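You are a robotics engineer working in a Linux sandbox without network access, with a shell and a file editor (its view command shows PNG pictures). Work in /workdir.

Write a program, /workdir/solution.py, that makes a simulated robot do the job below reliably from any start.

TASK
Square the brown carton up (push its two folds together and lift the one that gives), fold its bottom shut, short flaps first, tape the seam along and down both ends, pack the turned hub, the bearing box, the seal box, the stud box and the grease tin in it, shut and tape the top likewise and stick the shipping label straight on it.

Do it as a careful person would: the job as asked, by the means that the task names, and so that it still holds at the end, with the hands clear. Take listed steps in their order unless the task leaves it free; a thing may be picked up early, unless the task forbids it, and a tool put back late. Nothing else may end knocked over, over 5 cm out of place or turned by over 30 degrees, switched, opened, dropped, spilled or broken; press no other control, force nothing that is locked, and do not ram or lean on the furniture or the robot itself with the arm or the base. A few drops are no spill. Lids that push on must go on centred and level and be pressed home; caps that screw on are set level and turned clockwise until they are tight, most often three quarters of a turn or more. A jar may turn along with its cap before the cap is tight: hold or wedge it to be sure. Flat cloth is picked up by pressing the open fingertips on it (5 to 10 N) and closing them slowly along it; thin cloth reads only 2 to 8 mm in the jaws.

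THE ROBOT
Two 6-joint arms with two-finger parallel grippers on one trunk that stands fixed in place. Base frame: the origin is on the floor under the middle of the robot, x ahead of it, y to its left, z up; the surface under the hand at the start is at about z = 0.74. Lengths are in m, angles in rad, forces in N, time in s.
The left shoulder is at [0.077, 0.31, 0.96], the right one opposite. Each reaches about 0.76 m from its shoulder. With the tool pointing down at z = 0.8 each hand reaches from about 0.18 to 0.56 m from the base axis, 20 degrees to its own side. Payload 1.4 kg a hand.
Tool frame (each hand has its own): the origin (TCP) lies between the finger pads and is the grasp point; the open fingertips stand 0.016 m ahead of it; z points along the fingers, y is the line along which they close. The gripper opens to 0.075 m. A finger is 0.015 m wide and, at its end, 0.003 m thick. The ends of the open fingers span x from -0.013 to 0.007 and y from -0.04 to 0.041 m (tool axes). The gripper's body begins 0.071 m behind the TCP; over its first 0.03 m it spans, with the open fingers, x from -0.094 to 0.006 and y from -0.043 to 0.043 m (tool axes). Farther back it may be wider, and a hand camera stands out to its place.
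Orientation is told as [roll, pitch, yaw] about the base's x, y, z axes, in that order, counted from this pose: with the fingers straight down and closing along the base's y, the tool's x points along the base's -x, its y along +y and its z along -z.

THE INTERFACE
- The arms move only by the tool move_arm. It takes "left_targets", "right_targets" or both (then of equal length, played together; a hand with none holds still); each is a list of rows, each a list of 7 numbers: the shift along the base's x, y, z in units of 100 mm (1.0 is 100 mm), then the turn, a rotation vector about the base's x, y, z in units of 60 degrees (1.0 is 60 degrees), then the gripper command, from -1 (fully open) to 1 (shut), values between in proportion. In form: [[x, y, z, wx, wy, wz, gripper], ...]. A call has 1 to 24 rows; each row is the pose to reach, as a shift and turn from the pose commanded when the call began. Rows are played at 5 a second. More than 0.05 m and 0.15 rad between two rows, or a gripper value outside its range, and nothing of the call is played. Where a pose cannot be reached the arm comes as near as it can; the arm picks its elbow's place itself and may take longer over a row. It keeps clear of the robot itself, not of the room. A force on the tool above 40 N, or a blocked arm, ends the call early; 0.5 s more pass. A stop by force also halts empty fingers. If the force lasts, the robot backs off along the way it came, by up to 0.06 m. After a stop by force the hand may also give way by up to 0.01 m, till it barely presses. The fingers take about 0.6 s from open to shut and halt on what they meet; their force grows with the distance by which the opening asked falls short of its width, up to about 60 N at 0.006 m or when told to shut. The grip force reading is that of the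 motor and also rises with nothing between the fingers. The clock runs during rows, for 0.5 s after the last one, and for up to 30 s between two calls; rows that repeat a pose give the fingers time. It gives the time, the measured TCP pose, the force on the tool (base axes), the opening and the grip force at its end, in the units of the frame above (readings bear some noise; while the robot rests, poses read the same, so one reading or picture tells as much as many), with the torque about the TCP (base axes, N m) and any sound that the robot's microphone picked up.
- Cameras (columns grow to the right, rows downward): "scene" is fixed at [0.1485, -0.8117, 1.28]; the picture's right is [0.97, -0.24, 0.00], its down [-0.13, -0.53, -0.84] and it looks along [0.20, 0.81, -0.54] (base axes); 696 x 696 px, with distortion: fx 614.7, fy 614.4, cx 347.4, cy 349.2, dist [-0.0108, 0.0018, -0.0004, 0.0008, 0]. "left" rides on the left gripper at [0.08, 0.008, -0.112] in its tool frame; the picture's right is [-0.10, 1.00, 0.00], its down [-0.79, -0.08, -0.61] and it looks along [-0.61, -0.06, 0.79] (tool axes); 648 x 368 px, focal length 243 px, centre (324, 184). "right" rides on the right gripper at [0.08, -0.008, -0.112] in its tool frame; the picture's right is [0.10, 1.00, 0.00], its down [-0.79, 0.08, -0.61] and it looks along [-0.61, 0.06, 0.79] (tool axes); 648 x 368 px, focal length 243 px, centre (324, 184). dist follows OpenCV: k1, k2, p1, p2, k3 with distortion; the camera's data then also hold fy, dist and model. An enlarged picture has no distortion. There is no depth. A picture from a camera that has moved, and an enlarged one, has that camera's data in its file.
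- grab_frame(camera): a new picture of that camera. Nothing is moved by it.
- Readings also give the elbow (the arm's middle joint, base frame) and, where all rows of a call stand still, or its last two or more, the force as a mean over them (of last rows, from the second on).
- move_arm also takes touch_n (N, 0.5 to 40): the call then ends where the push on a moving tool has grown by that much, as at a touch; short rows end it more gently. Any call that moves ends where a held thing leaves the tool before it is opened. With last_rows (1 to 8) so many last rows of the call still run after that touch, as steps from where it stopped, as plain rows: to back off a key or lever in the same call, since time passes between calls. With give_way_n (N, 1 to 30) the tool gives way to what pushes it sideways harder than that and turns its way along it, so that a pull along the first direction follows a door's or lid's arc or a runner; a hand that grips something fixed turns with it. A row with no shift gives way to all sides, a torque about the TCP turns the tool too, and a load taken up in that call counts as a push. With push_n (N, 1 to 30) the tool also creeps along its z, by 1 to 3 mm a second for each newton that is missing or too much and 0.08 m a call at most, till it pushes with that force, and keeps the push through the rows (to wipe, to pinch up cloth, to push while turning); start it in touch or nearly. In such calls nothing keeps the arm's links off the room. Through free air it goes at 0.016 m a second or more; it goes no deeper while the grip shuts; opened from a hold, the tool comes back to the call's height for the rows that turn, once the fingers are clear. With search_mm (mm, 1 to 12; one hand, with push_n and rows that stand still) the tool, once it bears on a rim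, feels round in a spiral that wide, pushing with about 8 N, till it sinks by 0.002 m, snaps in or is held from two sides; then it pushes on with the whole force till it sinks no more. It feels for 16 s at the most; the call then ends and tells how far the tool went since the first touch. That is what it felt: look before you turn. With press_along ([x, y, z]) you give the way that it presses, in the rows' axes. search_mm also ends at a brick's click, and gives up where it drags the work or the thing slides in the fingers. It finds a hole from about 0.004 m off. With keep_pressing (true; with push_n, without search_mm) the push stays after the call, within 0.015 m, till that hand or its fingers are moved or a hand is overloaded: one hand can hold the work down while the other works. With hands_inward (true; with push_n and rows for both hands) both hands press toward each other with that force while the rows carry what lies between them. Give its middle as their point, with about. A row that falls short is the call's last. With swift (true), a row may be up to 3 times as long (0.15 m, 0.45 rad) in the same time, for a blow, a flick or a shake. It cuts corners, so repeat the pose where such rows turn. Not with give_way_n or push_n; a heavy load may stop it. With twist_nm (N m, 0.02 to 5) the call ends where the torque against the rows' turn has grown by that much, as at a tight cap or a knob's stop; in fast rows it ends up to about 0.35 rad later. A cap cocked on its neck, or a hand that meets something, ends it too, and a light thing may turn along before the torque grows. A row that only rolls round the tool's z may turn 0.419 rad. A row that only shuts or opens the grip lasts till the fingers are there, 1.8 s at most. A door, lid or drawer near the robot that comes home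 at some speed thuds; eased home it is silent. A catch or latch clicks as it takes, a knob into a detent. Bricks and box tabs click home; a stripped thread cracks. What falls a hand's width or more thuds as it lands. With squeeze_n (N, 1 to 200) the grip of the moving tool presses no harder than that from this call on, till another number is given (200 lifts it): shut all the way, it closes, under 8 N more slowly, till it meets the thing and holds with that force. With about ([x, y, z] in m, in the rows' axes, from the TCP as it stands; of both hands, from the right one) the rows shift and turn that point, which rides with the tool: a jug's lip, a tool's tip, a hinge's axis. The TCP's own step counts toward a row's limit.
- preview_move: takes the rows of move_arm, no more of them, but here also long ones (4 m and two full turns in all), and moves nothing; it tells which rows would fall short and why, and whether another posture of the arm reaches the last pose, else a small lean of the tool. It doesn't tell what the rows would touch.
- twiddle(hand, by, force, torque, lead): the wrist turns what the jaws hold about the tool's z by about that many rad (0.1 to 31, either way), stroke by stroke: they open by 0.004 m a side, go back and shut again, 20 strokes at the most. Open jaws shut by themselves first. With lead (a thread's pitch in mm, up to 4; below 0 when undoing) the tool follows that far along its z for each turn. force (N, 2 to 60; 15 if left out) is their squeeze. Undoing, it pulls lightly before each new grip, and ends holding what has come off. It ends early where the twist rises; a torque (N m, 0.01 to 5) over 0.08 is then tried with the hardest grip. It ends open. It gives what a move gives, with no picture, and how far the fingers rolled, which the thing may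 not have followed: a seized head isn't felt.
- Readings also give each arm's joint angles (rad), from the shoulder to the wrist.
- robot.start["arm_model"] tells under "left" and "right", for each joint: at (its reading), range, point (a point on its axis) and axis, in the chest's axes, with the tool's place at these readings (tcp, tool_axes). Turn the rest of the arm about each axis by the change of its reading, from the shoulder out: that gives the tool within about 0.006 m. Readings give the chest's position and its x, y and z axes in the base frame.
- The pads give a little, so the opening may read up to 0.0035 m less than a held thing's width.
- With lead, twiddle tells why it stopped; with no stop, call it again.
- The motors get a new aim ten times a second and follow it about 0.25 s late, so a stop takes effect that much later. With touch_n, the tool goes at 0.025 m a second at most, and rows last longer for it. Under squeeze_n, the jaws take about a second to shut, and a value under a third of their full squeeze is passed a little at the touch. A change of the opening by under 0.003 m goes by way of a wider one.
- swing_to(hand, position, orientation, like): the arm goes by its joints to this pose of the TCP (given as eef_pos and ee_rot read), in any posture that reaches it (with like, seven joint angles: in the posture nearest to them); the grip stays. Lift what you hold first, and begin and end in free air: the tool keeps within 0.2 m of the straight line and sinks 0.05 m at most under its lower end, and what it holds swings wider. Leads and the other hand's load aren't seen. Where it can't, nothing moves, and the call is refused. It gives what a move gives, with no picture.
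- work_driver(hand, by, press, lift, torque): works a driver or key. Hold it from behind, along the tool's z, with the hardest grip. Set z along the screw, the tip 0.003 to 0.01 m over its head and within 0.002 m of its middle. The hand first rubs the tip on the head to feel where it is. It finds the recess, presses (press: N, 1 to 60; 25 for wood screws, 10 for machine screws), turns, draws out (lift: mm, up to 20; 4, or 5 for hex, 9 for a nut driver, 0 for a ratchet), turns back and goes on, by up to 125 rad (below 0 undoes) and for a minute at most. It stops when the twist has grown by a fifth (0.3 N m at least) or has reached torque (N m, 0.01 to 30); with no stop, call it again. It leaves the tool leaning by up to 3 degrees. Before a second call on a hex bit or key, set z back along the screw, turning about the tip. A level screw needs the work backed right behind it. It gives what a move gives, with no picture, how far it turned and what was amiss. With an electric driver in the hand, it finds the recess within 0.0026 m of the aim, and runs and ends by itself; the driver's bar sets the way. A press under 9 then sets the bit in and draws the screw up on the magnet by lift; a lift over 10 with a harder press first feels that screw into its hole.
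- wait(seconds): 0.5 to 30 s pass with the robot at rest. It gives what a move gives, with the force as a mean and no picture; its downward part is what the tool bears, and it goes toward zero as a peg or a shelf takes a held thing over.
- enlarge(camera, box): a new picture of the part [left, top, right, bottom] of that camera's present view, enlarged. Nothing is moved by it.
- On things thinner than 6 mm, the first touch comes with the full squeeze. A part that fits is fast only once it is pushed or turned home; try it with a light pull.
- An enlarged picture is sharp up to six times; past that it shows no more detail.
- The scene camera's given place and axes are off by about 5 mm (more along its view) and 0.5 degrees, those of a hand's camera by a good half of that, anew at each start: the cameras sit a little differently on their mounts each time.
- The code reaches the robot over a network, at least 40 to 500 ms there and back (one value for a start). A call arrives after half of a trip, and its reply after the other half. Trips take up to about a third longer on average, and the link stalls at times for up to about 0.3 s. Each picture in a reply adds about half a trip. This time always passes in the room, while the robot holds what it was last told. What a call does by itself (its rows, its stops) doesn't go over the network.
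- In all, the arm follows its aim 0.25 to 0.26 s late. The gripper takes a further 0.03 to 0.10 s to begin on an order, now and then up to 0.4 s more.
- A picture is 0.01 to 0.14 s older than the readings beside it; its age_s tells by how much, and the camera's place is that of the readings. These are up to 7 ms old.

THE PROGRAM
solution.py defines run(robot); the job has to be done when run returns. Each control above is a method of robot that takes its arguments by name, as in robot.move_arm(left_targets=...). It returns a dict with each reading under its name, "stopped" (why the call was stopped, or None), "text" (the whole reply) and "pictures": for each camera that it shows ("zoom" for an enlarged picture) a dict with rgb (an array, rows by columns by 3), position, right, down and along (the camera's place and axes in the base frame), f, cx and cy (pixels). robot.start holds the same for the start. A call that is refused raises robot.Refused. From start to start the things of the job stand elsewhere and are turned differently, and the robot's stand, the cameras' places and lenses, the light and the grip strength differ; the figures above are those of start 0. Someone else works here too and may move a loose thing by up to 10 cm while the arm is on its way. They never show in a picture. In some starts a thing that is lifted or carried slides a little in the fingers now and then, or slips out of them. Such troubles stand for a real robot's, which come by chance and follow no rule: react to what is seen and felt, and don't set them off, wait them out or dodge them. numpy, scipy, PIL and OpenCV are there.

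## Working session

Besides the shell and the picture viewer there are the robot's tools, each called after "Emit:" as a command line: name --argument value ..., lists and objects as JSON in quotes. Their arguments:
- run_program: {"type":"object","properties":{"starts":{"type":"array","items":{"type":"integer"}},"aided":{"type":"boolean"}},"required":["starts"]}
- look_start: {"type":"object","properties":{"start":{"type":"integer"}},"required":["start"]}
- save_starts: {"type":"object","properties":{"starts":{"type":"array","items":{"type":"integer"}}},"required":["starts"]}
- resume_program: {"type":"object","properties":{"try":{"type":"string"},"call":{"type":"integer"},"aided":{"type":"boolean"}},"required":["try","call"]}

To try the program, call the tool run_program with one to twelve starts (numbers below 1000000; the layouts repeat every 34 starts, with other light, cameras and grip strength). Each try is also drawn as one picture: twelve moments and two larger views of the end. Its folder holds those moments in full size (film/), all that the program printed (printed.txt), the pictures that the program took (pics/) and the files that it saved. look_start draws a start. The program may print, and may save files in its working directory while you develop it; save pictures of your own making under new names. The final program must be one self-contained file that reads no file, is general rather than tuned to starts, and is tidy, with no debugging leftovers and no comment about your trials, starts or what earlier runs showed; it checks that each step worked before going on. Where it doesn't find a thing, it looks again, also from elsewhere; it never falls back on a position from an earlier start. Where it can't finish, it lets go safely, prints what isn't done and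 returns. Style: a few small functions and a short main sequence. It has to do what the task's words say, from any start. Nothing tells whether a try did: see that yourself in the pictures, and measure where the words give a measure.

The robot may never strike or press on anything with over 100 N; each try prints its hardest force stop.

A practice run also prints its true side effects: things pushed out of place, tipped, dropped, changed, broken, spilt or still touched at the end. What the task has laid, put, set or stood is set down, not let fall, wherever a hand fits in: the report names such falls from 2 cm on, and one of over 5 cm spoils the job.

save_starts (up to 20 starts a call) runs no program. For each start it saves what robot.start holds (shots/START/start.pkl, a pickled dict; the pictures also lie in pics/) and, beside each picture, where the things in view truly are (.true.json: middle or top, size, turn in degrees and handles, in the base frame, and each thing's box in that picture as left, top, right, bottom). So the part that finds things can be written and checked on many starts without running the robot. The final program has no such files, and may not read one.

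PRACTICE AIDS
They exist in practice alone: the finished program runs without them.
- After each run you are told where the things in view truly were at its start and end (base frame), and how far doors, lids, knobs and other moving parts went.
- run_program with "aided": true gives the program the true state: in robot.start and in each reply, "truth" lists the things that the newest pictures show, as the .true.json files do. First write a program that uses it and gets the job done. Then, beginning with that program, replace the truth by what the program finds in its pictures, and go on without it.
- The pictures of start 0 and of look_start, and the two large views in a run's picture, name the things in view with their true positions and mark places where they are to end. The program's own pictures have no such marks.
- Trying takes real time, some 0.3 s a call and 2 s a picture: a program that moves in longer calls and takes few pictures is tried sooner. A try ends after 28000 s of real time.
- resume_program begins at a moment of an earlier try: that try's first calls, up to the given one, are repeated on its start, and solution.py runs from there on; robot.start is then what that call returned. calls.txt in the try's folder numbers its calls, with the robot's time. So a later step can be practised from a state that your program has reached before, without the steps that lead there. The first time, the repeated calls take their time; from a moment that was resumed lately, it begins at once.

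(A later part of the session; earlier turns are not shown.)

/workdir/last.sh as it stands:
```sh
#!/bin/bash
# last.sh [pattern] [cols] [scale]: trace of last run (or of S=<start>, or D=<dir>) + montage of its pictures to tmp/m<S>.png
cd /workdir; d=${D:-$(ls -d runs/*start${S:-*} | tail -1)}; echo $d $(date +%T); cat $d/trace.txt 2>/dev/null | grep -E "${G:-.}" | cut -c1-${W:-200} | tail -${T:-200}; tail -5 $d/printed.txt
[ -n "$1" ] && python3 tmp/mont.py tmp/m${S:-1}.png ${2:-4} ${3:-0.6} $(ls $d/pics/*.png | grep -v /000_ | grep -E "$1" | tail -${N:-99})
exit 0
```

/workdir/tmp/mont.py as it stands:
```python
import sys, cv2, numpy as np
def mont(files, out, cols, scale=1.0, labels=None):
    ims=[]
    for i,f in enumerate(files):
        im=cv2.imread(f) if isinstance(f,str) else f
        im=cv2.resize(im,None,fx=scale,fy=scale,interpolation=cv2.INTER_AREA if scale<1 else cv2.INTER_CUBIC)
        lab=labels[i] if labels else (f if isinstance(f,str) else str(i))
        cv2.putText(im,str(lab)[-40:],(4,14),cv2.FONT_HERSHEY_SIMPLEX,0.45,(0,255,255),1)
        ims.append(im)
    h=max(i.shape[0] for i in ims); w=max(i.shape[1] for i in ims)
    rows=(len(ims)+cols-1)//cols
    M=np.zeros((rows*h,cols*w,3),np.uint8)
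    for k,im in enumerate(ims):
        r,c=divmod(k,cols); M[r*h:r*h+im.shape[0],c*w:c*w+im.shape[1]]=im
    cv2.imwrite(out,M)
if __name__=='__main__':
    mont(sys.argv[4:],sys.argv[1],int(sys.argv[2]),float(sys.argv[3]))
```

Emit:
run_program --starts '[0,7,59]' --aided true

```text
start 0: the program ran to its end; ended at 262 s after 164 calls; force stops 0; side effects: none; picture: runs/031_start0/film.png
truly, at the start (base frame, m): brown carton middle [0.311, -0.149, 0.742], turned -84.0 degrees; turned hub middle [0.426, 0.008, 0.755], turned 162.0 degrees; brown carton inside top [0.272, -0.153, 0.818], turned -84.0 degrees; bearing box middle [0.262, 0.051, 0.75], turned 85.0 degrees; seal box middle [0.43, 0.105, 0.751], turned -66.0 degrees; stud box middle [0.301, 0.24, 0.754], turned -14.0 degrees; grease tin middle [0.476, 0.255, 0.753], turned 0.0 degrees; shipping label middle [0.532, 0.105, 0.815], turned -76.0 degrees; brown carton left bottom flap middle [0.229, -0.127, 0.748], turned to 0.0 degrees (shut 90.0, open 0.0); brown carton left wall middle [0.308, -0.119, 0.748], turned to 2.0 degrees (shut 90.0, open 0.0); brown carton front bottom flap middle [0.228, -0.158, 0.742], turned to 0.0 degrees (shut 90.0, open 0.0); brown carton left top flap middle [0.388, -0.111, 0.748], turned to 0.0 degrees (shut 90.0, open 0.0); brown carton front top flap middle [0.395, -0.14, 0.742], turned to 0.0 degrees (shut 90.0, open 0.0); brown carton back bottom flap middle [0.244, -0.307, 0.751], turned to 0.0 degrees (shut 90.0, open 0.0); brown carton back wall middle [0.327, -0.298, 0.751], turned to 178.0 degrees (shut 90.0, open 0.0); brown carton right bottom flap middle [0.251, -0.336, 0.744], turned to -0.0 degrees (shut 90.0, open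 0.0)
truly, at the end (base frame, m): brown carton middle [0.401, -0.152, 0.745], turned -97.0 degrees; turned hub middle [0.426, 0.008, 0.755], turned 162.0 degrees; brown carton inside top [0.362, -0.15, 0.822], turned -97.0 degrees; bearing box middle [0.262, 0.051, 0.75], turned 85.0 degrees; seal box middle [0.43, 0.105, 0.751], turned -66.0 degrees; stud box middle [0.301, 0.24, 0.754], turned -14.0 degrees; grease tin middle [0.476, 0.255, 0.753], turned 0.0 degrees; shipping label middle [0.532, 0.105, 0.815], turned -76.0 degrees; red tape gun middle [0.386, -0.495, 0.771], turned 63.0 degrees; brown carton right wall middle [0.379, -0.331, 0.742], turned to 2.0 degrees (shut 90.0, open 0.0); brown carton right top flap middle [0.458, -0.341, 0.742], turned to 0.0 degrees (shut 90.0, open 0.0); brown carton right bottom flap middle [0.3, -0.32, 0.742], turned to 0.0 degrees (shut 90.0, open 0.0); brown carton back wall middle [0.383, -0.301, 0.749], turned to 178.0 degrees (shut 90.0, open 0.0); brown carton back top flap middle [0.466, -0.311, 0.749], turned to 0.4 degrees (shut 90.0, open 0.0); brown carton back bottom flap middle [0.299, -0.29, 0.749], turned to 0.0 degrees (shut 90.0, open 0.0); brown carton left wall middle [0.405, -0.122, 0.753], turned to 2.0 degrees (shut 90.0, open 0.0)
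truly, parts that move: brown carton left bottom flap turns from 90 (shut) to 0 (open) degrees: 0 at the start, -0.1 to 0.5 on the way, 0.1 at the end; brown carton left wall turns from 90 (shut) to 0 (open) degrees: 2 at the start, 2 to 2 on the way, 2 at the end; brown carton front bottom flap turns from 90 (shut) to 0 (open) degrees: 0 at the start, -0.1 to 0.1 on the way, -0.1 at the end; brown carton left top flap turns from 90 (shut) to 0 (open) degrees: 0 at the start, 0 to 0 on the way, 0 at the end; brown carton front top flap turns from 90 (shut) to 0 (open) degrees: 0 at the start, 0 to 0.1 on the way, 0.1 at the end; brown carton back bottom flap turns from 90 (shut) to 0 (open) degrees: 0 at the start, 0 to 0 on the way, 0 at the end; brown carton back wall turns from 90 (shut) to 0 (open) degrees: 178 at the start, 178 to 178 on the way, 178 at the end; brown carton right bottom flap turns from 90 (shut) to 0 (open) degrees: -0 at the start, -0 to -0 on the way, 0 at the end

start 7: the program ran to its end; ended at 247 s after 165 calls; force stops 0; side effects: none; picture: runs/031_start7/film.png
truly, at the start (base frame, m): brown carton middle [0.45, -0.125, 0.742], turned -90.0 degrees; turned hub middle [0.49, 0.199, 0.755], turned 74.0 degrees; brown carton inside top [0.41, -0.125, 0.818], turned -90.0 degrees; bearing box middle [0.346, 0.024, 0.75], turned 169.0 degrees; seal box middle [0.321, 0.172, 0.751], turned 34.0 degrees; stud box middle [0.478, 0.04, 0.754], turned -144.0 degrees; grease tin middle [0.338, 0.253, 0.753], turned -25.0 degrees; shipping label middle [0.568, 0.11, 0.815], turned -90.0 degrees; brown carton left bottom flap middle [0.37, -0.095, 0.748], turned to 0.0 degrees (shut 90.0, open 0.0); brown carton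 front bottom flap middle [0.366, -0.125, 0.742], turned to 0.0 degrees (shut 90.0, open 0.0); brown carton left wall middle [0.45, -0.095, 0.748], turned to 2.0 degrees (shut 90.0, open 0.0); brown carton back bottom flap middle [0.366, -0.275, 0.751], turned to 0.0 degrees (shut 90.0, open 0.0); brown carton right bottom flap middle [0.37, -0.305, 0.744], turned to -0.0 degrees (shut 90.0, open 0.0); brown carton back wall middle [0.45, -0.275, 0.751], turned to 178.0 degrees (shut 90.0, open 0.0); brown carton left top flap middle [0.53, -0.095, 0.748], turned to 0.0 degrees (shut 90.0, open 0.0); brown carton front top flap middle [0.534, -0.125, 0.742], turned to 0.0 degrees (shut 90.0, open 0.0)
truly, at the end (base frame, m): brown carton middle [0.464, -0.119, 0.742], turned -96.0 degrees; turned hub middle [0.49, 0.199, 0.755], turned 74.0 degrees; brown carton inside top [0.425, -0.116, 0.819], turned -96.0 degrees; bearing box middle [0.346, 0.024, 0.75], turned 169.0 degrees; seal box middle [0.321, 0.172, 0.751], turned 34.0 degrees; stud box middle [0.478, 0.04, 0.754], turned -144.0 degrees; grease tin middle [0.338, 0.253, 0.753], turned -25.0 degrees; shipping label middle [0.568, 0.11, 0.815], turned -90.0 degrees; red tape gun middle [0.433, -0.512, 0.769], turned 49.0 degrees; label feeder middle [0.601, 0.11, 0.777], turned -90.0 degrees; brown carton right wall middle [0.447, -0.299, 0.744], turned to 2.0 degrees (shut 90.0, open 0.0); brown carton right bottom flap middle [0.367, -0.291, 0.744], turned to 0.0 degrees (shut 90.0, open 0.0); brown carton right top flap middle [0.526, -0.306, 0.744], turned to 0.0 degrees (shut 90.0, open 0.0); brown carton back wall middle [0.449, -0.269, 0.751], turned to 178.0 degrees (shut 90.0, open 0.0); brown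 carton back bottom flap middle [0.366, -0.26, 0.751], turned to 0.0 degrees (shut 90.0, open 0.0); brown carton back top flap middle [0.533, -0.277, 0.751], turned to 0.0 degrees (shut 90.0, open 0.0)
truly, parts that move: brown carton left bottom flap turns from 90 (shut) to 0 (open) degrees: 0 at the start, 0 to 0.4 on the way, 0.3 at the end; brown carton front bottom flap turns from 90 (shut) to 0 (open) degrees: 0 at the start, -0.1 to 0.1 on the way, -0 at the end; brown carton left wall turns from 90 (shut) to 0 (open) degrees: 2 at the start, 2 to 2 on the way, 2 at the end; brown carton back bottom flap turns from 90 (shut) to 0 (open) degrees: 0 at the start, 0 to 0 on the way, 0 at the end; brown carton right bottom flap turns from 90 (shut) to 0 (open) degrees: -0 at the start, -0 to -0 on the way, 0 at the end; brown carton back wall turns from 90 (shut) to 0 (open) degrees: 178 at the start, 178 to 178 on the way, 178 at the end; brown carton left top flap turns from 90 (shut) to 0 (open) degrees: 0 at the start, 0 to 0 on the way, 0 at the end; brown carton front top flap turns from 90 (shut) to 0 (open) degrees: 0 at the start, 0 to 0 on the way, 0 at the end

start 59: the program ran to its end; ended at 265 s after 160 calls; force stops 0; side effects: none; picture: runs/031_start59/film.png
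truly, at the start (base frame, m): brown carton middle [0.458, -0.148, 0.742], turned -90.0 degrees; turned hub middle [0.463, 0.252, 0.755], turned 162.0 degrees; brown carton inside top [0.418, -0.148, 0.818], turned -90.0 degrees; bearing box middle [0.614, 0.219, 0.75], turned 138.0 degrees; seal box middle [0.363, 0.161, 0.751], turned 166.0 degrees; stud box middle [0.463, 0.052, 0.754], turned -57.0 degrees; grease tin middle [0.339, 0.003, 0.753], turned -130.0 degrees; shipping label middle [0.604, 0.104, 0.815], turned -95.0 degrees; brown carton back bottom flap middle [0.375, -0.299, 0.751], turned to 0.0 degrees (shut 90.0, open 0.0); brown carton front bottom flap middle [0.374, -0.149, 0.742], turned to 0.0 degrees (shut 90.0, open 0.0); brown carton left bottom flap middle [0.377, -0.118, 0.748], turned to 0.0 degrees (shut 90.0, open 0.0); brown carton back wall middle [0.459, -0.298, 0.751], turned to 178.0 degrees (shut 90.0, open 0.0); brown carton right bottom flap middle [0.379, -0.329, 0.744], turned to -0.0 degrees (shut 90.0, open 0.0); brown carton left wall middle [0.457, -0.118, 0.748], turned to 2.0 degrees (shut 90.0, open 0.0); brown carton right wall middle [0.459, -0.328, 0.744], turned to 2.0 degrees (shut 90.0, open 0.0); brown carton back top flap middle [0.542, -0.297, 0.751], turned to 0.0 degrees (shut 90.0, open 0.0)
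truly, at the end (base frame, m): brown carton middle [0.472, -0.135, 0.742], turned -95.0 degrees; turned hub middle [0.463, 0.252, 0.755], turned 162.0 degrees; brown carton inside top [0.433, -0.132, 0.819], turned -95.0 degrees; bearing box middle [0.614, 0.219, 0.75], turned 138.0 degrees; seal box middle [0.363, 0.161, 0.751], turned 166.0 degrees; stud box middle [0.463, 0.052, 0.754], turned -57.0 degrees; grease tin middle [0.339, 0.003, 0.753], turned -130.0 degrees; shipping label middle [0.604, 0.104, 0.815], turned -95.0 degrees; red tape gun middle [0.466, -0.587, 0.769], turned 37.0 degrees; label feeder middle [0.636, 0.102, 0.777], turned -95.0 degrees; brown carton left wall middle [0.474, -0.105, 0.748], turned to 2.0 degrees (shut 90.0, open 0.0); brown carton left top flap middle [0.554, -0.111, 0.748], turned to 0.0 degrees (shut 90.0, open 0.0); brown carton right wall middle [0.457, -0.315, 0.744], turned to 2.0 degrees (shut 90.0, open 0.0); brown carton left bottom flap middle [0.395, -0.098, 0.748], turned to 0.4 degrees (shut 90.0, open 0.0); brown carton right bottom flap middle [0.378, -0.308, 0.744], turned to 0.1 degrees (shut 90.0, open 0.0); brown carton right top flap middle [0.537, -0.321, 0.744], turned to 0.0 degrees (shut 90.0, open 0.0)
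truly, parts that move: brown carton back bottom flap turns from 90 (shut) to 0 (open) degrees: 0 at the start, 0 to 0 on the way, 0 at the end; brown carton front bottom flap turns from 90 (shut) to 0 (open) degrees: 0 at the start, -0.1 to 0 on the way, -0 at the end; brown carton left bottom flap turns from 90 (shut) to 0 (open) degrees: 0 at the start, 0 to 0.4 on the way, 0.4 at the end; brown carton back wall turns from 90 (shut) to 0 (open) degrees: 178 at the start, 178 to 178 on the way, 178 at the end; brown carton right bottom flap turns from 90 (shut) to 0 (open) degrees: -0 at the start, -0 to 0.1 on the way, 0.1 at the end; brown carton left wall turns from 90 (shut) to 0 (open) degrees: 2 at the start, 2 to 2 on the way, 2 at the end; brown carton right wall turns from 90 (shut) to 0 (open) degrees: 2 at the start, 2 to 2 on the way, 2 at the end; brown carton back top flap turns from 90 (shut) to 0 (open) degrees: 0 at the start, 0 to 0 on the way, 0 at the end
```

```bash
cd /workdir; for s in 7 59; do S=$s W=130 ./last.sh | awk '/^## .* flat/{n++} n>=2{print} /lying/{exit}'; done; python3 tmp/mont.py tmp/m1.png 3 0.7 $(for s in 0 7 59; do ls runs/031_start$s/pics/*zoom*.png | head -1; done)
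```

```text
(no output)
```

View /workdir/tmp/m1.png

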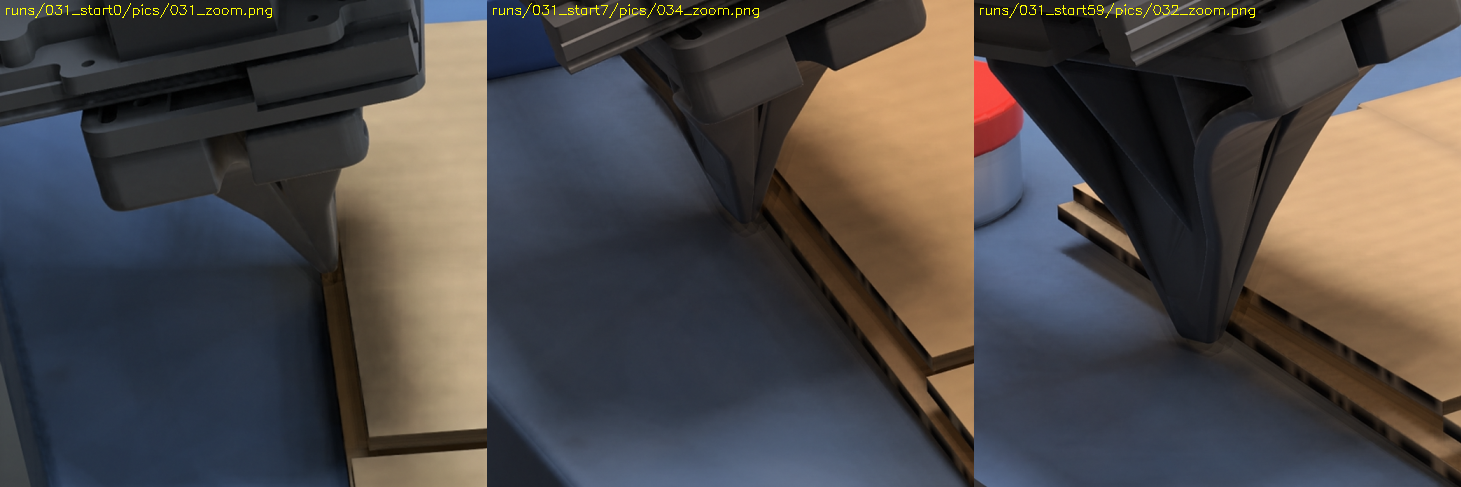

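```bash
cd /workdir; for s in 0 7 59; do echo; awk '/^## .* flat/{n++} n>=2{print} /lying/{exit}' runs/031_start$s/trace.txt | cut -c1-110 | grep -v "^   box" | tail -n +5 | head -26; done
```

```text
R t23 at 353,-374,768 e -1,-1,0 d 0,0,0 F -1,1,1 w0.0 
L t24 at 292,-114,766 e -1,1,-2 d 0,0,0 F -1,0,0 w0.0 
L t25 at 293,-115,767 e 0,0,-1 d 0,0,0 F 1,0,-2 w0.0 
L t26 at 291,-112,754 e -2,3,4 d 0,0,0 F -1,1,5 w0.0 
R t26 at 354,-375,751 e -1,-2,2 d 0,0,0 F -1,1,3 w0.0 
L t29 at 252,-112,753 e -1,1,3 d 0,0,0 F 0,2,2 w0.0 
R t29 at 354,-377,746 e 0,-4,-3 d -1,0,0 F -1,1,7 w0.0 
L t30 at 253,-111,746 e 0,2,-3 d 0,0,0 F 0,1,0 w0.0 
L t31 at 253,-112,747 e 0,1,-3 d 0,0,0 F 1,0,0 w0.0 
L t32 at 253,-111,747 e 0,2,-3 d 0,0,0 F 0,1,-1 w0.0 
L t34 at 278,-116,756 e 10,-2,6 d 0,-2,0 F -2,2,0 w0.0 
L t36 at 277,-116,748 e 8,-2,0 d -1,-2,0 F 1,-2,10 w0.0 
L t37 at 276,-116,747 e -1,0,-2 d 0,0,0 F 1,-2,10 w0.0 
shot 015 lip
R t38 at 352,-373,767 e -2,1,-2 d 1,0,0 F -2,2,-1 w0.0 
## 033 flat front [0.402, -0.152, 0.742] yaw -97.0 tilt 0 bbf=0.0 bw=178.0 fbf=-0.1 lbf=0.1 lw=2.0 rbf=0.0 rtf
R t40 at 343,-420,767 e -1,1,-1 d 0,0,0 F -2,2,0 w0.0 
R t41 at 345,-421,754 e 1,1,11 d 0,0,0 F -3,0,7 w0.0 
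R t43 at 352,-399,752 e 5,-1,9 d 1,-1,0 F 0,-2,5 w0.0 
R t46 at 361,-317,886 e -1,8,6 d 2,1,-1 F 0,-1,0 w0.0 
R t50 at 384,-142,847 e 2,7,8 d 2,0,0 F 2,-1,0 w0.0 
R t60 at 361,-325,882 e 0,1,-1 d 0,0,0 F 0,2,0 w0.0 
L t62 at 237,-115,784 e 0,-4,-2 d 0,0,0 F 2,-3,-1 w0.0 
R t62 at 358,-348,923 e 0,3,-3 d 0,0,0 F -1,3,-1 w0.0 
## 045 lying front [0.402, -0.152, 0.742] yaw -97.0 tilt 0 bbf=0.0 bw=178.0 fbf=-0.1 lbf=0.1 lw=2.0 rbf=0.0 rt

R t21 at 423,-350,771 e 0,0,3 d 0,0,0 F -3,2,0 w0.0 
L t22 at 352,-93,766 e 0,1,-2 d 0,0,0 F -1,2,2 w0.1 
R t22 at 424,-350,769 e 1,0,1 d 0,0,0 F 0,0,0 w0.0 
L t22 at 355,-94,767 e 2,1,-1 d 0,0,0 F -1,1,-1 w0.1 
L t23 at 353,-94,767 e 1,0,-1 d 0,0,0 F 0,0,0 w0.1 
L t25 at 350,-91,754 e -2,3,4 d 1,0,0 F -1,0,5 w0.1 
R t25 at 423,-352,752 e 0,-2,3 d 0,0,0 F -2,0,4 w0.0 
L t28 at 311,-95,753 e -1,-1,3 d 0,0,0 F 0,0,1 w0.1 
R t28 at 423,-353,747 e 0,-3,-2 d -1,0,0 F 0,-1,8 w0.0 
L t28 at 312,-94,750 e -1,0,1 d 0,0,0 F 0,0,0 w0.1 
L t29 at 312,-95,750 e 0,-1,0 d 0,0,0 F 0,0,1 w0.1 
L t30 at 312,-94,749 e -1,0,0 d 0,0,0 F 0,-3,0 w0.1 
L t32 at 336,-89,750 e 7,5,0 d 1,-1,1 F -2,1,0 w0.1 
L t35 at 334,-88,743 e 5,6,-5 d 1,-1,1 F -1,0,12 w0.1 
L t36 at 333,-88,743 e -1,0,0 d 0,-1,0 F 0,-2,15 w0.1 
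shot 017 lip
R t37 at 421,-350,763 e -2,1,-6 d 0,0,0 F 2,-1,-1 w0.0 
## 036 flat front [0.46, -0.128, 0.742] yaw -95.0 tilt 0 bbf=0.0 bw=178.0 fbf=-0.0 lbf=0.3 lw=2.0 rbf=0.0 rtf=
R t38 at 412,-397,768 e 1,3,-1 d 0,-1,0 F -1,1,0 w0.0 
R t39 at 410,-399,754 e -1,1,9 d 1,0,0 F -3,2,5 w0.0 
R t41 at 414,-374,747 e 1,2,3 d 1,0,0 F 0,-2,4 w0.0 
R t44 at 420,-292,878 e -1,8,2 d 3,0,0 F 0,0,0 w0.0 
R t48 at 438,-116,838 e 2,7,4 d 2,0,1 F 0,-1,0 w0.0 
R t58 at 422,-302,876 e 1,0,-1 d 0,0,0 F -2,1,0 w0.0 
L t60 at 295,-82,777 e 2,2,-6 d 0,0,0 F 2,-2,0 w0.1 
R t60 at 420,-327,919 e 2,0,-2 d 0,0,0 F -2,1,-1 w0.0 

R t23 at 439,-374,770 e 0,0,2 d 0,0,0 F -1,0,0 w0.0 
L t24 at 364,-119,770 e 0,0,2 d 0,0,0 F 1,-2,0 w0.1 
R t24 at 438,-374,768 e -1,0,0 d 0,0,0 F -1,1,0 w0.0 
L t25 at 364,-119,768 e 0,0,0 d 0,0,0 F 0,0,1 w0.1 
L t27 at 363,-118,756 e -1,1,6 d 0,0,0 F 0,0,7 w0.1 
R t27 at 439,-376,754 e 0,-2,5 d 0,0,0 F -1,1,5 w0.0 
L t30 at 325,-120,753 e 1,-1,1 d 0,0,0 F 0,0,0 w0.1 
R t30 at 439,-377,748 e 0,-3,-1 d -1,0,0 F 1,-1,8 w0.0 
L t30 at 325,-119,752 e 1,0,0 d 0,0,0 F 0,0,-1 w0.1 
L t31 at 324,-118,751 e 0,1,-1 d 0,0,0 F 0,1,0 w0.1 
L t32 at 324,-118,751 e 0,1,-1 d 0,0,0 F 0,0,0 w0.1 
L t34 at 347,-120,755 e 7,-1,3 d 0,-2,1 F -2,2,0 w0.1 
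L t38 at 344,-119,746 e 4,0,-4 d 0,-1,0 F -1,-1,12 w0.1 
L t38 at 343,-119,746 e -1,-1,0 d 1,-1,0 F 0,-2,14 w0.1 
shot 016 lip
R t40 at 437,-374,764 e -2,0,-5 d 0,1,0 F -3,1,1 w0.0 
## 034 flat front [0.468, -0.149, 0.742] yaw -93.0 tilt 0 bbf=0.0 bw=178.0 fbf=-0.1 lbf=0.4 lw=2.0 rbf=0.1 rtf
R t41 at 428,-423,772 e -1,0,1 d 0,0,0 F -2,2,0 w0.0 
R t43 at 430,-423,749 e 1,0,3 d 0,0,0 F -1,2,3 w0.0 
R t45 at 428,-395,743 e -2,3,-3 d 1,0,0 F 2,-2,1 w0.0 
R t48 at 429,-312,873 e -2,9,3 d 3,1,0 F -1,0,0 w0.0 
R t52 at 441,-144,842 e 1,0,12 d 2,0,0 F 2,-6,6 w0.0  the left forearm leant on something, up to 9 N:
R t62 at 433,-321,872 e 2,1,0 d 0,0,0 F 1,0,-1 w0.0  the left forearm leant on something, up to 7 N:
L t64 at 302,-117,778 e -1,-1,-8 d 0,0,0 F 2,-4,-1 w0.1 
R t64 at 431,-346,917 e 1,2,1 d 0,0,0 F -1,1,-1 w0.0 
## 046 lying front [0.472, -0.135, 0.742] yaw -95.0 tilt 0 bbf=0.0 bw=178.0 fbf=-0.0 lbf=0.4 lw=2.0 rbf=0.1 rt
```

```bash
cd /workdir; ls; wc -l dev/*.py; cat dev/core.py
```

```text
__pycache__
dev
last.sh
mk.sh
pics
runs
shots
solution.py
start0
tmp
  151 dev/box.py
  228 dev/core.py
   54 dev/dbg.py
   21 dev/e.py
   37 dev/e_long.py
   24 dev/e_short.py
   32 dev/exp1.py
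   19 dev/ik.py
  166 dev/rig.py
   74 dev/st.py
  120 dev/tape.py
   46 dev/truth.py
   18 dev/util.py
  990 total
from collections import namedtuple

import numpy as np
import cv2
from scipy.sparse.csgraph import shortest_path
from scipy.spatial.transform import Rotation as Rot

TABLE = 0.74
DOWN = np.diag([-1.0, 1.0, -1.0])
X, Y, Z = np.eye(3)
OPEN, SHUT = -1.0, 1.0
FINGERTIP = 0.016 * Z
Aim = namedtuple('Aim', 'at R grip push', defaults=(None, None, None, np.zeros(3)))
Block = namedtuple('Block', 'at R half')
STIFFNESS = np.array([80.0, 80.0, 80.0, 10.0, 10.0, 10.0])


def vec(*a):
    return np.array(a, float)


def unit(v):
    return np.asarray(v, float) / np.linalg.norm(v)


def turn(axis, degrees):
    return Rot.from_rotvec(unit(axis) * np.radians(degrees)).as_matrix()


def rotvec(matrix):
    return Rot.from_matrix(matrix).as_rotvec()


def facing(heading, lean, roll=0.0):
    """Tool axes: fingers leaning from straight down toward a heading, rolled about themselves (degrees)."""
    return turn(Z, heading) @ turn(Y, -lean) @ turn(Z, roll) @ DOWN


def heading(v):
    return np.degrees(np.arctan2(v[1], v[0]))


def sincos(degrees):
    return np.sin(np.radians(degrees)), np.cos(np.radians(degrees))


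def gap(balls, blocks):
    """The least distance between balls (x, y, z, radius) and blocks."""
    return min((np.linalg.norm(np.maximum(np.abs((balls[:, :3] - b.at) @ b.R) - b.half, 0), axis=1)
                - balls[:, 3]).min() for b in blocks)


class Spot:
    """A place on the table with a heading: u runs along it (a), v to its left (n), z up."""

    def __init__(self, at, degrees):
        self.at, self.heading, self.R = vec(at[0], at[1], TABLE), float(degrees), turn(Z, degrees)
        self.a, self.n = self.R[:, 0], self.R[:, 1]

    def __call__(self, u=0.0, v=0.0, z=0.0):
        return self.at + self.R @ (u, v, z)

    def block(self, size, u=0.0, v=0.0):
        return Block(self(u, v, size[2] / 2), self.R, vec(*size) / 2)

    def toward(self, other, share):
        return Spot(self.at + share * (other.at - self.at), self.heading + share * (other.heading - self.heading))


def jaws(width):
    """Gripper command for an opening in metres."""
    return float(np.clip(1 - 2 * width / 0.075, -1, 1))


def hand_balls(width):
    """Balls that fill a hand, in its own axes; the last two are the fingertips."""
    body = [(-0.044, 0, -0.167, 0.038), (-0.044, 0, -0.125, 0.034), (0.08, 0, -0.112, 0.019), (0.035, 0, -0.112, 0.012)]
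    body += [(x, y, -0.086, 0.02) for x in (-0.077, -0.044, -0.011) for y in (-0.026, 0.026)]
    fingers = ((-0.055, -0.055, 0.016), (-0.012, -0.05, 0.016), (-0.03, -0.03, 0.012), (-0.006, -0.02, 0.011),
               (-0.003, 0.008, 0.008))
    return np.array(body + [(x, side * max(width / 2 - r / 2, 0.003), z, r) for x, z, r in fingers for side in (1, -1)])


class Arm:
    """One arm: its readings, the pose last commanded and its kinematics."""

    def __init__(self, name, start):
        self.name = name
        model = start['arm_model'][name]
        real = [0, 1, 3, 4, 5, 6]
        chest, axes = vec(*start['chest position']), np.array(start['chest axes']).T
        self.zero = np.array(model['at'])[real]
        self.limits = np.array(model['range'])[real]
        self.points = np.array(model['point'])[real] @ axes.T + chest
        self.axes = np.array([unit(a) for a in np.array(model['axis'])[real] @ axes.T])
        self.home = (axes @ model['tcp'] + chest,
                     Rot.from_matrix(axes @ np.array(model['tool_axes']).T).as_matrix())
        self.shoulder = vec(*self.points[0, :2], self.points[1, 2])
        self.read(start)
        self.tip, self.load, self.held = FINGERTIP, None, np.zeros((0, 4))
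        self.reset(jaws(self.width))

    def read(self, reply):
        get = lambda key: np.array(reply[self.name + '_' + key], float)
        self.p = get('eef_pos')
        self.R = Rot.from_euler('xyz', get('ee_rot')).as_matrix() @ DOWN
        self.force, self.width = get('force'), float(get('width'))
        self.q = get('joint angles')[[0, 1, 3, 4, 5, 6]]

    def chain(self, q):
        """Tool pose, and each joint's point and axis, at these joint angles."""
        R, t, points, axes = np.eye(3), np.zeros(3), [], []
        for point, axis, angle in zip(self.points, self.axes, q - self.zero):
            points.append(R @ point + t)
            axes.append(R @ axis)
            step = cv2.Rodrigues(axis * angle)[0]
            t = t + R @ (point - step @ point)
            R = R @ step
        return R @ self.home[0] + t, R @ self.home[1], np.array(points), np.array(axes)

    def solve(self, p, R):
        """Joint angles for a pose, and how far (rad) the nearest joint stays from its end."""
        x, z = R[:, 0], R[:, 2]
        wrist = p - 0.1665 * z - 0.0437 * x - self.shoulder
        swing = np.arctan2(wrist[1], wrist[0])
        out = vec(np.cos(swing), np.sin(swing), 0)
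        pitch = np.arctan2(-z[2], z @ out)
        far, high = wrist @ out - 0.0738 * np.cos(pitch) - 0.02, wrist[2] + 0.0738 * np.sin(pitch)
        stretch = (far ** 2 + high ** 2 - 0.264 ** 2 - 0.2522 ** 2) / (2 * 0.264 * 0.2522)
        bend = np.arccos(np.clip(stretch, -1, 1))
        upper = np.arctan2(high, far) + np.arctan2(0.2522 * np.sin(bend), 0.264 + 0.2522 * np.cos(bend))
        side = np.sin(pitch) * out + np.cos(pitch) * Z
        mirror = np.sign(self.axes[0, 2])
        q = vec(mirror * swing, np.pi / 2 - upper, bend + 0.2402, pitch + upper - bend - 0.2402,
                np.pi / 2 - mirror * np.arcsin(np.clip(z @ np.cross(Z, out), -1, 1)),
                mirror * np.arctan2(np.cross(x, side) @ z, -side @ x))
        room = min((q - self.limits[:, 0]).min(), (self.limits[:, 1] - q).min(), bend - 0.15)
        return q, float(room if stretch < 1 else 1 - stretch - 0.15)

    def balls(self, q, grip):
        """Balls that fill the arm and what it holds; the last two are the fingertips."""
        p, R, points, _ = self.chain(q)
        links = np.vstack([np.linspace(points[2], points[3], 5), np.linspace(points[3], points[4], 3)[1:]])
        hand = np.vstack([self.held, hand_balls(0.0375 * (1 - grip))])
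        return np.vstack([np.c_[links, np.full(len(links), 0.04)], np.c_[p + hand[:, :3] @ R.T, hand[:, 3]]])

    def reachable(self, aim):
        """The aim with the tool turned as little as it takes to bring it within reach."""
        R = aim.R
        for _ in range(40):
            p = aim.at - R @ self.tip
            q, room = self.solve(p, R)
            if room >= 0.03:
                break
            if q[2] < 0.43:
                R = turn(np.cross(R[:, 2], aim.at - self.shoulder), 2) @ R
            else:
                R = self.chain(np.clip(q, *(self.limits + vec(0.035, -0.035)).T))[1]
        return aim._replace(R=R)

    def bearing(self, p, R, loads):
        """The pose to command so that the soft joints stand at (p, R) while they exert (force, point) loads."""
        q = np.clip(self.solve(p, R)[0], *self.limits.T)
        here, faced, points, axes = self.chain(q)
        torque = sum(np.cross(axes, at - points) @ force for force, at in loads)
        there, turned = self.chain(np.clip(q + torque / STIFFNESS, *self.limits.T))[:2]
        return p + there - here, turned @ faced.T @ R

    def tool(self, aim):
        """The tool's pose for an aim of the working tip."""
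        return aim.at - aim.R @ self.tip, aim.R

    def command(self, aim):
        """The pose to command for an aim, allowing for the load, the push and the known offset."""
        (p, R), loads = self.tool(aim), []
        if self.load:
            loads.append((self.load[0] * Z, p + R @ self.load[1]))
        if aim.push.any():
            loads.append((aim.push, aim.at))
        if loads:
            p, R = self.bearing(p, R, loads)
        return p + self.trim[:3], Rot.from_rotvec(self.trim[3:]).as_matrix() @ R

    def work_with(self, tip, load=None, held=()):
        """From now on aims place this point of the tool; load is a weight and where it hangs, held its balls."""
        self.aim = self.aim._replace(at=self.aim.at + self.aim.R @ (tip - self.tip))
        self.tip, self.load, self.held = tip, load, np.reshape(held, (-1, 4))

    def reset(self, grip):
        self.aim, self.sent, self.trim = Aim(self.at, self.R, grip), (self.p, self.R), np.zeros(6)

    @property
    def at(self):
        return self.p + self.R @ self.tip


class Camera:
    """A picture with the place of the camera that took it."""

    def __init__(self, picture):
        self.rgb = np.asarray(picture['rgb'])
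        self.at = np.array(picture['position'], float)
        axes = np.array([picture[k] for k in ('right', 'down', 'along')], float).T
        self.R = Rot.from_matrix(axes).as_matrix()
        self.K = np.array([[picture['f'], 0, picture['cx']],
                           [0, picture.get('fy', picture['f']), picture['cy']], [0, 0, 1.0]])
        self.dist = np.array(picture.get('dist', np.zeros(5)), float)

    def project(self, points):
        points = np.asarray(points, float)
        c = (points.reshape(-1, 3) - self.at) @ self.R
        x, y = (c[:, :2] / np.maximum(c[:, 2:], 1e-4)).T
        k1, k2, p1, p2, k3 = self.dist
        r2 = np.minimum(x * x + y * y, 4.0)
        gain = 1 + r2 * (k1 + r2 * (k2 + r2 * k3))
        u = x * gain + 2 * p1 * x * y + p2 * (r2 + 2 * x * x)
        v = y * gain + p1 * (r2 + 2 * y * y) + 2 * p2 * x * y
        uv = np.c_[u, v] * np.diag(self.K)[:2] + self.K[:2, 2] - 0.5
        return uv.reshape(points.shape[:-1] + (2,))

    def rays(self, pixels):
        pixels = np.asarray(pixels, float).reshape(-1, 1, 2) + 0.5
        flat = cv2.undistortPoints(pixels, self.K, self.dist).reshape(-1, 2)
        return np.c_[flat, np.ones(len(flat))] @ self.R.T

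    def on_plane(self, pixels, z):
        rays = self.rays(pixels)
        return self.at + rays * ((z - self.at[2]) / rays[:, 2])[:, None]
```

```bash
cd /workdir; cat dev/rig.py dev/dbg.py
```

```text
def blend(a, b, share):
    """The aim that share of the way from aim a to aim b."""
    R = Rot.from_rotvec(share * rotvec(b.R @ a.R.T)).as_matrix() @ a.R
    return Aim(a.at + share * (b.at - a.at), R, b.grip, a.push + share * (b.push - a.push))


def after(last, aim):
    """An aim in which what was left out stays as it was."""
    return Aim(*(old if new is None else new for old, new in zip(last, aim)))


def steps_between(a, b, speed, spin):
    """How many rows it takes from one pose to another."""
    return int(np.ceil(5 * max(np.linalg.norm(b[0] - a[0]) / speed,
                               np.linalg.norm(rotvec(b[1] @ a[1].T)) / spin, 0.01)))


class Rig:
    """Both arms and the cameras."""

    def __init__(self, robot):
        self.robot = robot
        self.left, self.right = Arm('left', robot.start), Arm('right', robot.start)
        self.arms = (self.left, self.right)
        self.reply = robot.start
        self.blocks = {'table': Block(vec(0.6, 0, TABLE - 0.1), np.eye(3), vec(0.4, 1, 0.1)),
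                       'bench': Block(vec(0, 0, 0.77), np.eye(3), vec(0.15, 0.47, 0.09))}

    def note(self, reply):
        self.reply = reply
        for arm in self.arms:
            arm.read(reply)
        return reply

    def look(self, camera):
        return Camera(self.robot.grab_frame(camera=camera)['pictures'][camera])

    def zoom(self, camera, box):
        return Camera(self.robot.enlarge(camera=camera, box=[int(v) for v in box])['pictures']['zoom'])

    def play(self, aims, **options):
        """Play equally many aims for one or both arms as rows; tells why it stopped, if it did."""
        rows, last = {arm: [] for arm in aims}, {arm: arm.sent for arm in aims}
        for step in zip(*aims.values()):
            step = [arm.reachable(aim) for arm, aim in zip(aims, step)]
            sent = {arm: arm.command(aim) for arm, aim in zip(aims, step)}
            count = max(steps_between(last[arm], sent[arm], 0.245, 0.74) for arm in aims)
            for arm, aim in zip(aims, step):
                ends = [Aim(*pose, aim.grip, aim.push) for pose in (last[arm], sent[arm])]
                rows[arm] += [(blend(*ends, (k + 1) / count), aim) for k in range(count)]
            last = sent
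        for first in range(0, len(rows[arm]), 24):
            targets = {arm.name + '_targets': [
                [*((row.at - arm.sent[0]) * 10).tolist(), *(rotvec(row.R @ arm.sent[1].T) / np.radians(60)).tolist(),
                 row.grip] for row, _ in part[first:first + 24]] for arm, part in rows.items()}
            reply = self.note(self.robot.move_arm(**targets, **options))
            trouble = reply['stopped']
            for arm, part in rows.items():
                row, arm.aim = part[first:first + 24][-1]
                arm.sent = row[:2]
                self.trace(arm, reply)  # DEV
                short = any(key.startswith(arm.name + ' hand') and 'reach' in key for key in reply)
                if reply['stopped'] or short:
                    arm.reset(row.grip)
                    if not reply['stopped']:
                        arm.sent = arm.command(arm.aim)
                    trouble = trouble or 'out of reach'
            if trouble:
                return trouble
        return None

    def follow(self, paths, speed=0.2, spin=0.7, hold=0, **options):
        """Move arms together in straight lines through equally many aims each."""
        aims = {arm: [arm.aim] for arm in paths}
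        for step in zip(*paths.values()):
            legs = {arm: (aims[arm][-1], after(aims[arm][-1], to)) for arm, to in zip(paths, step)}
            count = max(steps_between(arm.command(a), arm.command(b), speed, spin) for arm, (a, b) in legs.items())
            for arm, (a, b) in legs.items():
                aims[arm] += [blend(a, b, (k + 1) / count) for k in range(count)]
        return self.play({arm: part[1:] + part[-1:] * hold for arm, part in aims.items()}, **options)

    def others(self, but=()):
        return [block for name, block in self.blocks.items() if name not in but]

    def ease(self, arm, aim, blocks):
        """How freely an arm stands at an aim: the room of its joints (rad) or of its body (dm), whichever is less."""
        q, room = arm.solve(*arm.tool(aim))
        return room if room < 0 else min(room, 10 * gap(arm.balls(q, aim.grip)[:-2], blocks))

    def easiest(self, ways, enough=0.2):
        """Of several ways (name, arm, aims, blocks for each aim), the first easy enough or else the easiest."""
        best, found = -np.inf, None
        for name, arm, aims, blocks in ways:
            least = enough
            for aim, near in zip(aims, blocks):
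                least = min(least, self.ease(arm, aim, near))
                if least <= best:
                    break
            if least > best:
                best, found = least, name
            if best >= enough:
                break
        return found, best

    def route(self, arm, goal):
        """Joint angles that lead an arm round the known things and the other arm to a goal."""
        other = self.arms[arm is self.left]
        blocks = self.others() + [Block(b[:3], np.eye(3), np.full(3, b[3])) for b in other.balls(other.q, SHUT)[2:12]]
        ends = (arm.aim, goal)
        vias = [arm.reachable(aim._replace(at=aim.at + up * Z - back * aim.R[:, 2]))
                for aim in ends for up, back in ((0.05, 0), (0.11, 0), (0.18, 0), (0.02, 0.06), (0.1, 0.08))]
        vias += [Aim(arm.shoulder + (x, y, 0.08), facing(np.degrees(np.arctan2(y, x)), 35))
                 for x, y in ((0.36, 0), (0.3, -0.2), (0.3, 0.2))]
        nodes = np.array([np.clip(arm.solve(*arm.tool(aim))[0], *(arm.limits + vec(0.02, -0.02)).T)
                          for aim in (*ends, *vias)])
        room = lambda q: gap(arm.balls(q, goal.grip), blocks)
        need = np.minimum([room(q) - 0.003 for q in nodes[:2]], 0.025)
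        cost = np.linalg.norm((nodes[:, None] - nodes) * (2, 2, 2, 1, 1, 0.5), axis=2) + 0.2
        tried = set()
        while True:
            before = shortest_path(cost, indices=1, return_predecessors=True)[1]
            way = [0]
            while way[-1] != 1:
                way.append(before[way[-1]])
            fresh = [leg for leg in zip(way, way[1:]) if leg not in tried]
            if not fresh:
                return nodes[way]
            for i, j in fresh:
                tried |= {(i, j), (j, i)}
                steps = np.linspace(nodes[i], nodes[j], int(cost[i, j] / 0.1) + 2)
                wanted = np.min([need[k] + 0.06 * np.linalg.norm(steps - nodes[k], axis=1) for k in (0, 1)], axis=0)
                lack = (np.minimum(wanted, 0.025) - [room(q) for q in steps]).max()
                cost[i, j] = cost[j, i] = cost[i, j] + 2000 * max(lack, 0)

    def travel(self, goals):
        """Move arms through free air by their joints, which keeps every pose on the way within reach."""
        aims = {}
        for arm, goal in goals.items():
            goal = arm.reachable(after(arm.aim, goal))
            way = self.route(arm, goal)
            poses = [arm.chain(q)[:2] for a, b in zip(way, way[1:])
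                     for q in np.linspace(a, b, int(np.abs((b - a) * (1.4, 1.4, 1.4, 1, 1, 1)).max() / 0.12) + 2)[1:]]
            aims[arm] = [Aim(p + R @ arm.tip, R, goal.grip) for p, R in poses[:-1]] + [goal]
            arm.trim = np.zeros(6)
        count = max(map(len, aims.values()))
        return self.play({arm: part + part[-1:] * (count - len(part)) for arm, part in aims.items()})

    def go(self, arm, at=None, R=None, grip=None, push=np.zeros(3), **options):
        return self.follow({arm: [Aim(at, R, grip, push)]}, **options)

    def shift(self, arm, by, **options):
        return self.go(arm, arm.aim.at + by, **options)

    def settle(self, *arms, within=0.0015, tries=3):
        """Take out sag and friction, so that arms in free air stand where they were sent."""
        for _ in range(tries):
            off = {arm: np.r_[arm.tool(arm.aim)[0] - arm.p, rotvec(arm.aim.R @ arm.R.T)] for arm in arms}
            off = {arm: error for arm, error in off.items()
                   if np.linalg.norm(error[:3]) > within or np.linalg.norm(error[3:]) > 0.025}
            if not off:
                return
            for arm, error in off.items():
                arm.trim = arm.trim + 0.8 * error
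            self.play({arm: [arm.aim] for arm in off})




# ---- development only ----
import os, time, json, pickle
np.set_printoptions(precision=3, suppress=True, linewidth=200)
VERBOSE = True
_log = open('trace.txt', 'a')
def log(*a):
    print(*a, file=_log, flush=True)
def _trace(self, arm, reply):
    extra = [k + ':' + str(reply[k])[:80] for k in reply if not k.startswith(('left_', 'right_', 'chest')) and k not in ('truth', 'pictures', 'text', 'time', 'stopped') and 'joints allow' not in k]
    f = lambda v, k=1: ','.join('%d' % round(x * k) for x in v)
    log(arm.name[0].upper(), 't%.0f' % reply['time'], 'at', f(arm.at, 1000), 'e', f(arm.at - arm.aim.at, 1000),
        'd', f(np.degrees(rotvec(arm.R @ arm.aim.R.T))), 'F', f(arm.force), 'w%.1f' % (1000 * arm.width), reply['stopped'] or '', *extra)
Rig.trace = _trace
def things(rig, *cams):
    out = {}
    for c in cams or ('scene',):
        r = rig.robot.grab_frame(camera=c)
        for t in r.get('truth', []):
            out[t['name'].replace('brown carton ', '')] = t
    return out
def last_pic():
    import glob
    return os.path.basename(max(glob.glob('pics/*.png') or ['-']))[:3]
def state(rig, tag='', *cams):
    t = things(rig, *cams)
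    c = t.get('brown carton', {})
    log('##', last_pic(), tag, 'front', c.get('centre'), 'yaw', c.get('yaw'), 'tilt', c.get('tilt'), ' '.join('%s=%s' % (''.join(w[0] for w in k.split()), v['now']) for k, v in sorted(t.items()) if 'now' in v))
    return t
def zoom_at(rig, name, cam, p, size):
    uv = cam.project(p); r = size / 2 * cam.K[0, 0] / np.linalg.norm(p - cam.at)
    h, w = cam.rgb.shape[:2]; rx = r * w / h
    x0 = int(np.clip(uv[0] - rx, 0, max(0, w - 2 * rx))); y0 = int(np.clip(uv[1] - r, 0, max(0, h - 2 * r)))
    return rig.zoom(name, [x0, y0, min(w, x0 + 2 * rx), min(h, y0 + 2 * r)])
def start_no():
    return int(os.getcwd().rsplit('start', 1)[1].split('_')[0])
def view(rig, tag, p, size=0.4, cam='scene'):
    t = state(rig, tag, cam)
    c = Camera(rig.robot.start['pictures']['scene']) if cam == 'scene' else rig.look(cam)
    zoom_at(rig, cam, c, p, size)
    return t
def resumed(robot):
    s=robot.start
    if 'arm_model' not in s or 'scene' not in s.get('pictures',{}):
        s0=pickle.load(open('/workdir/shots/%d/start.pkl'%(start_no()%34),'rb')) if os.path.exists('/workdir/shots') else None
        log('keys',list(s))
        if 'left_eef_pos' not in s: s.update({k:v for k,v in robot.wait(seconds=0.5).items() if k!='pictures'})
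        if 'arm_model' not in s: s['arm_model']=s0['arm_model']
        s['pictures']=robot.grab_frame(camera='scene')['pictures']
    return Rig(robot)
def spy(rig,arm,eye,target,roll=0):
    v=target-eye; Rm=facing(heading(v),90-np.degrees(np.arctan2(-v[2],np.hypot(v[0],v[1])))-25,roll)
    rig.travel({arm:Aim(eye-Rm@vec(.08,0,-.112)+Rm@arm.tip,Rm,OPEN)})
```

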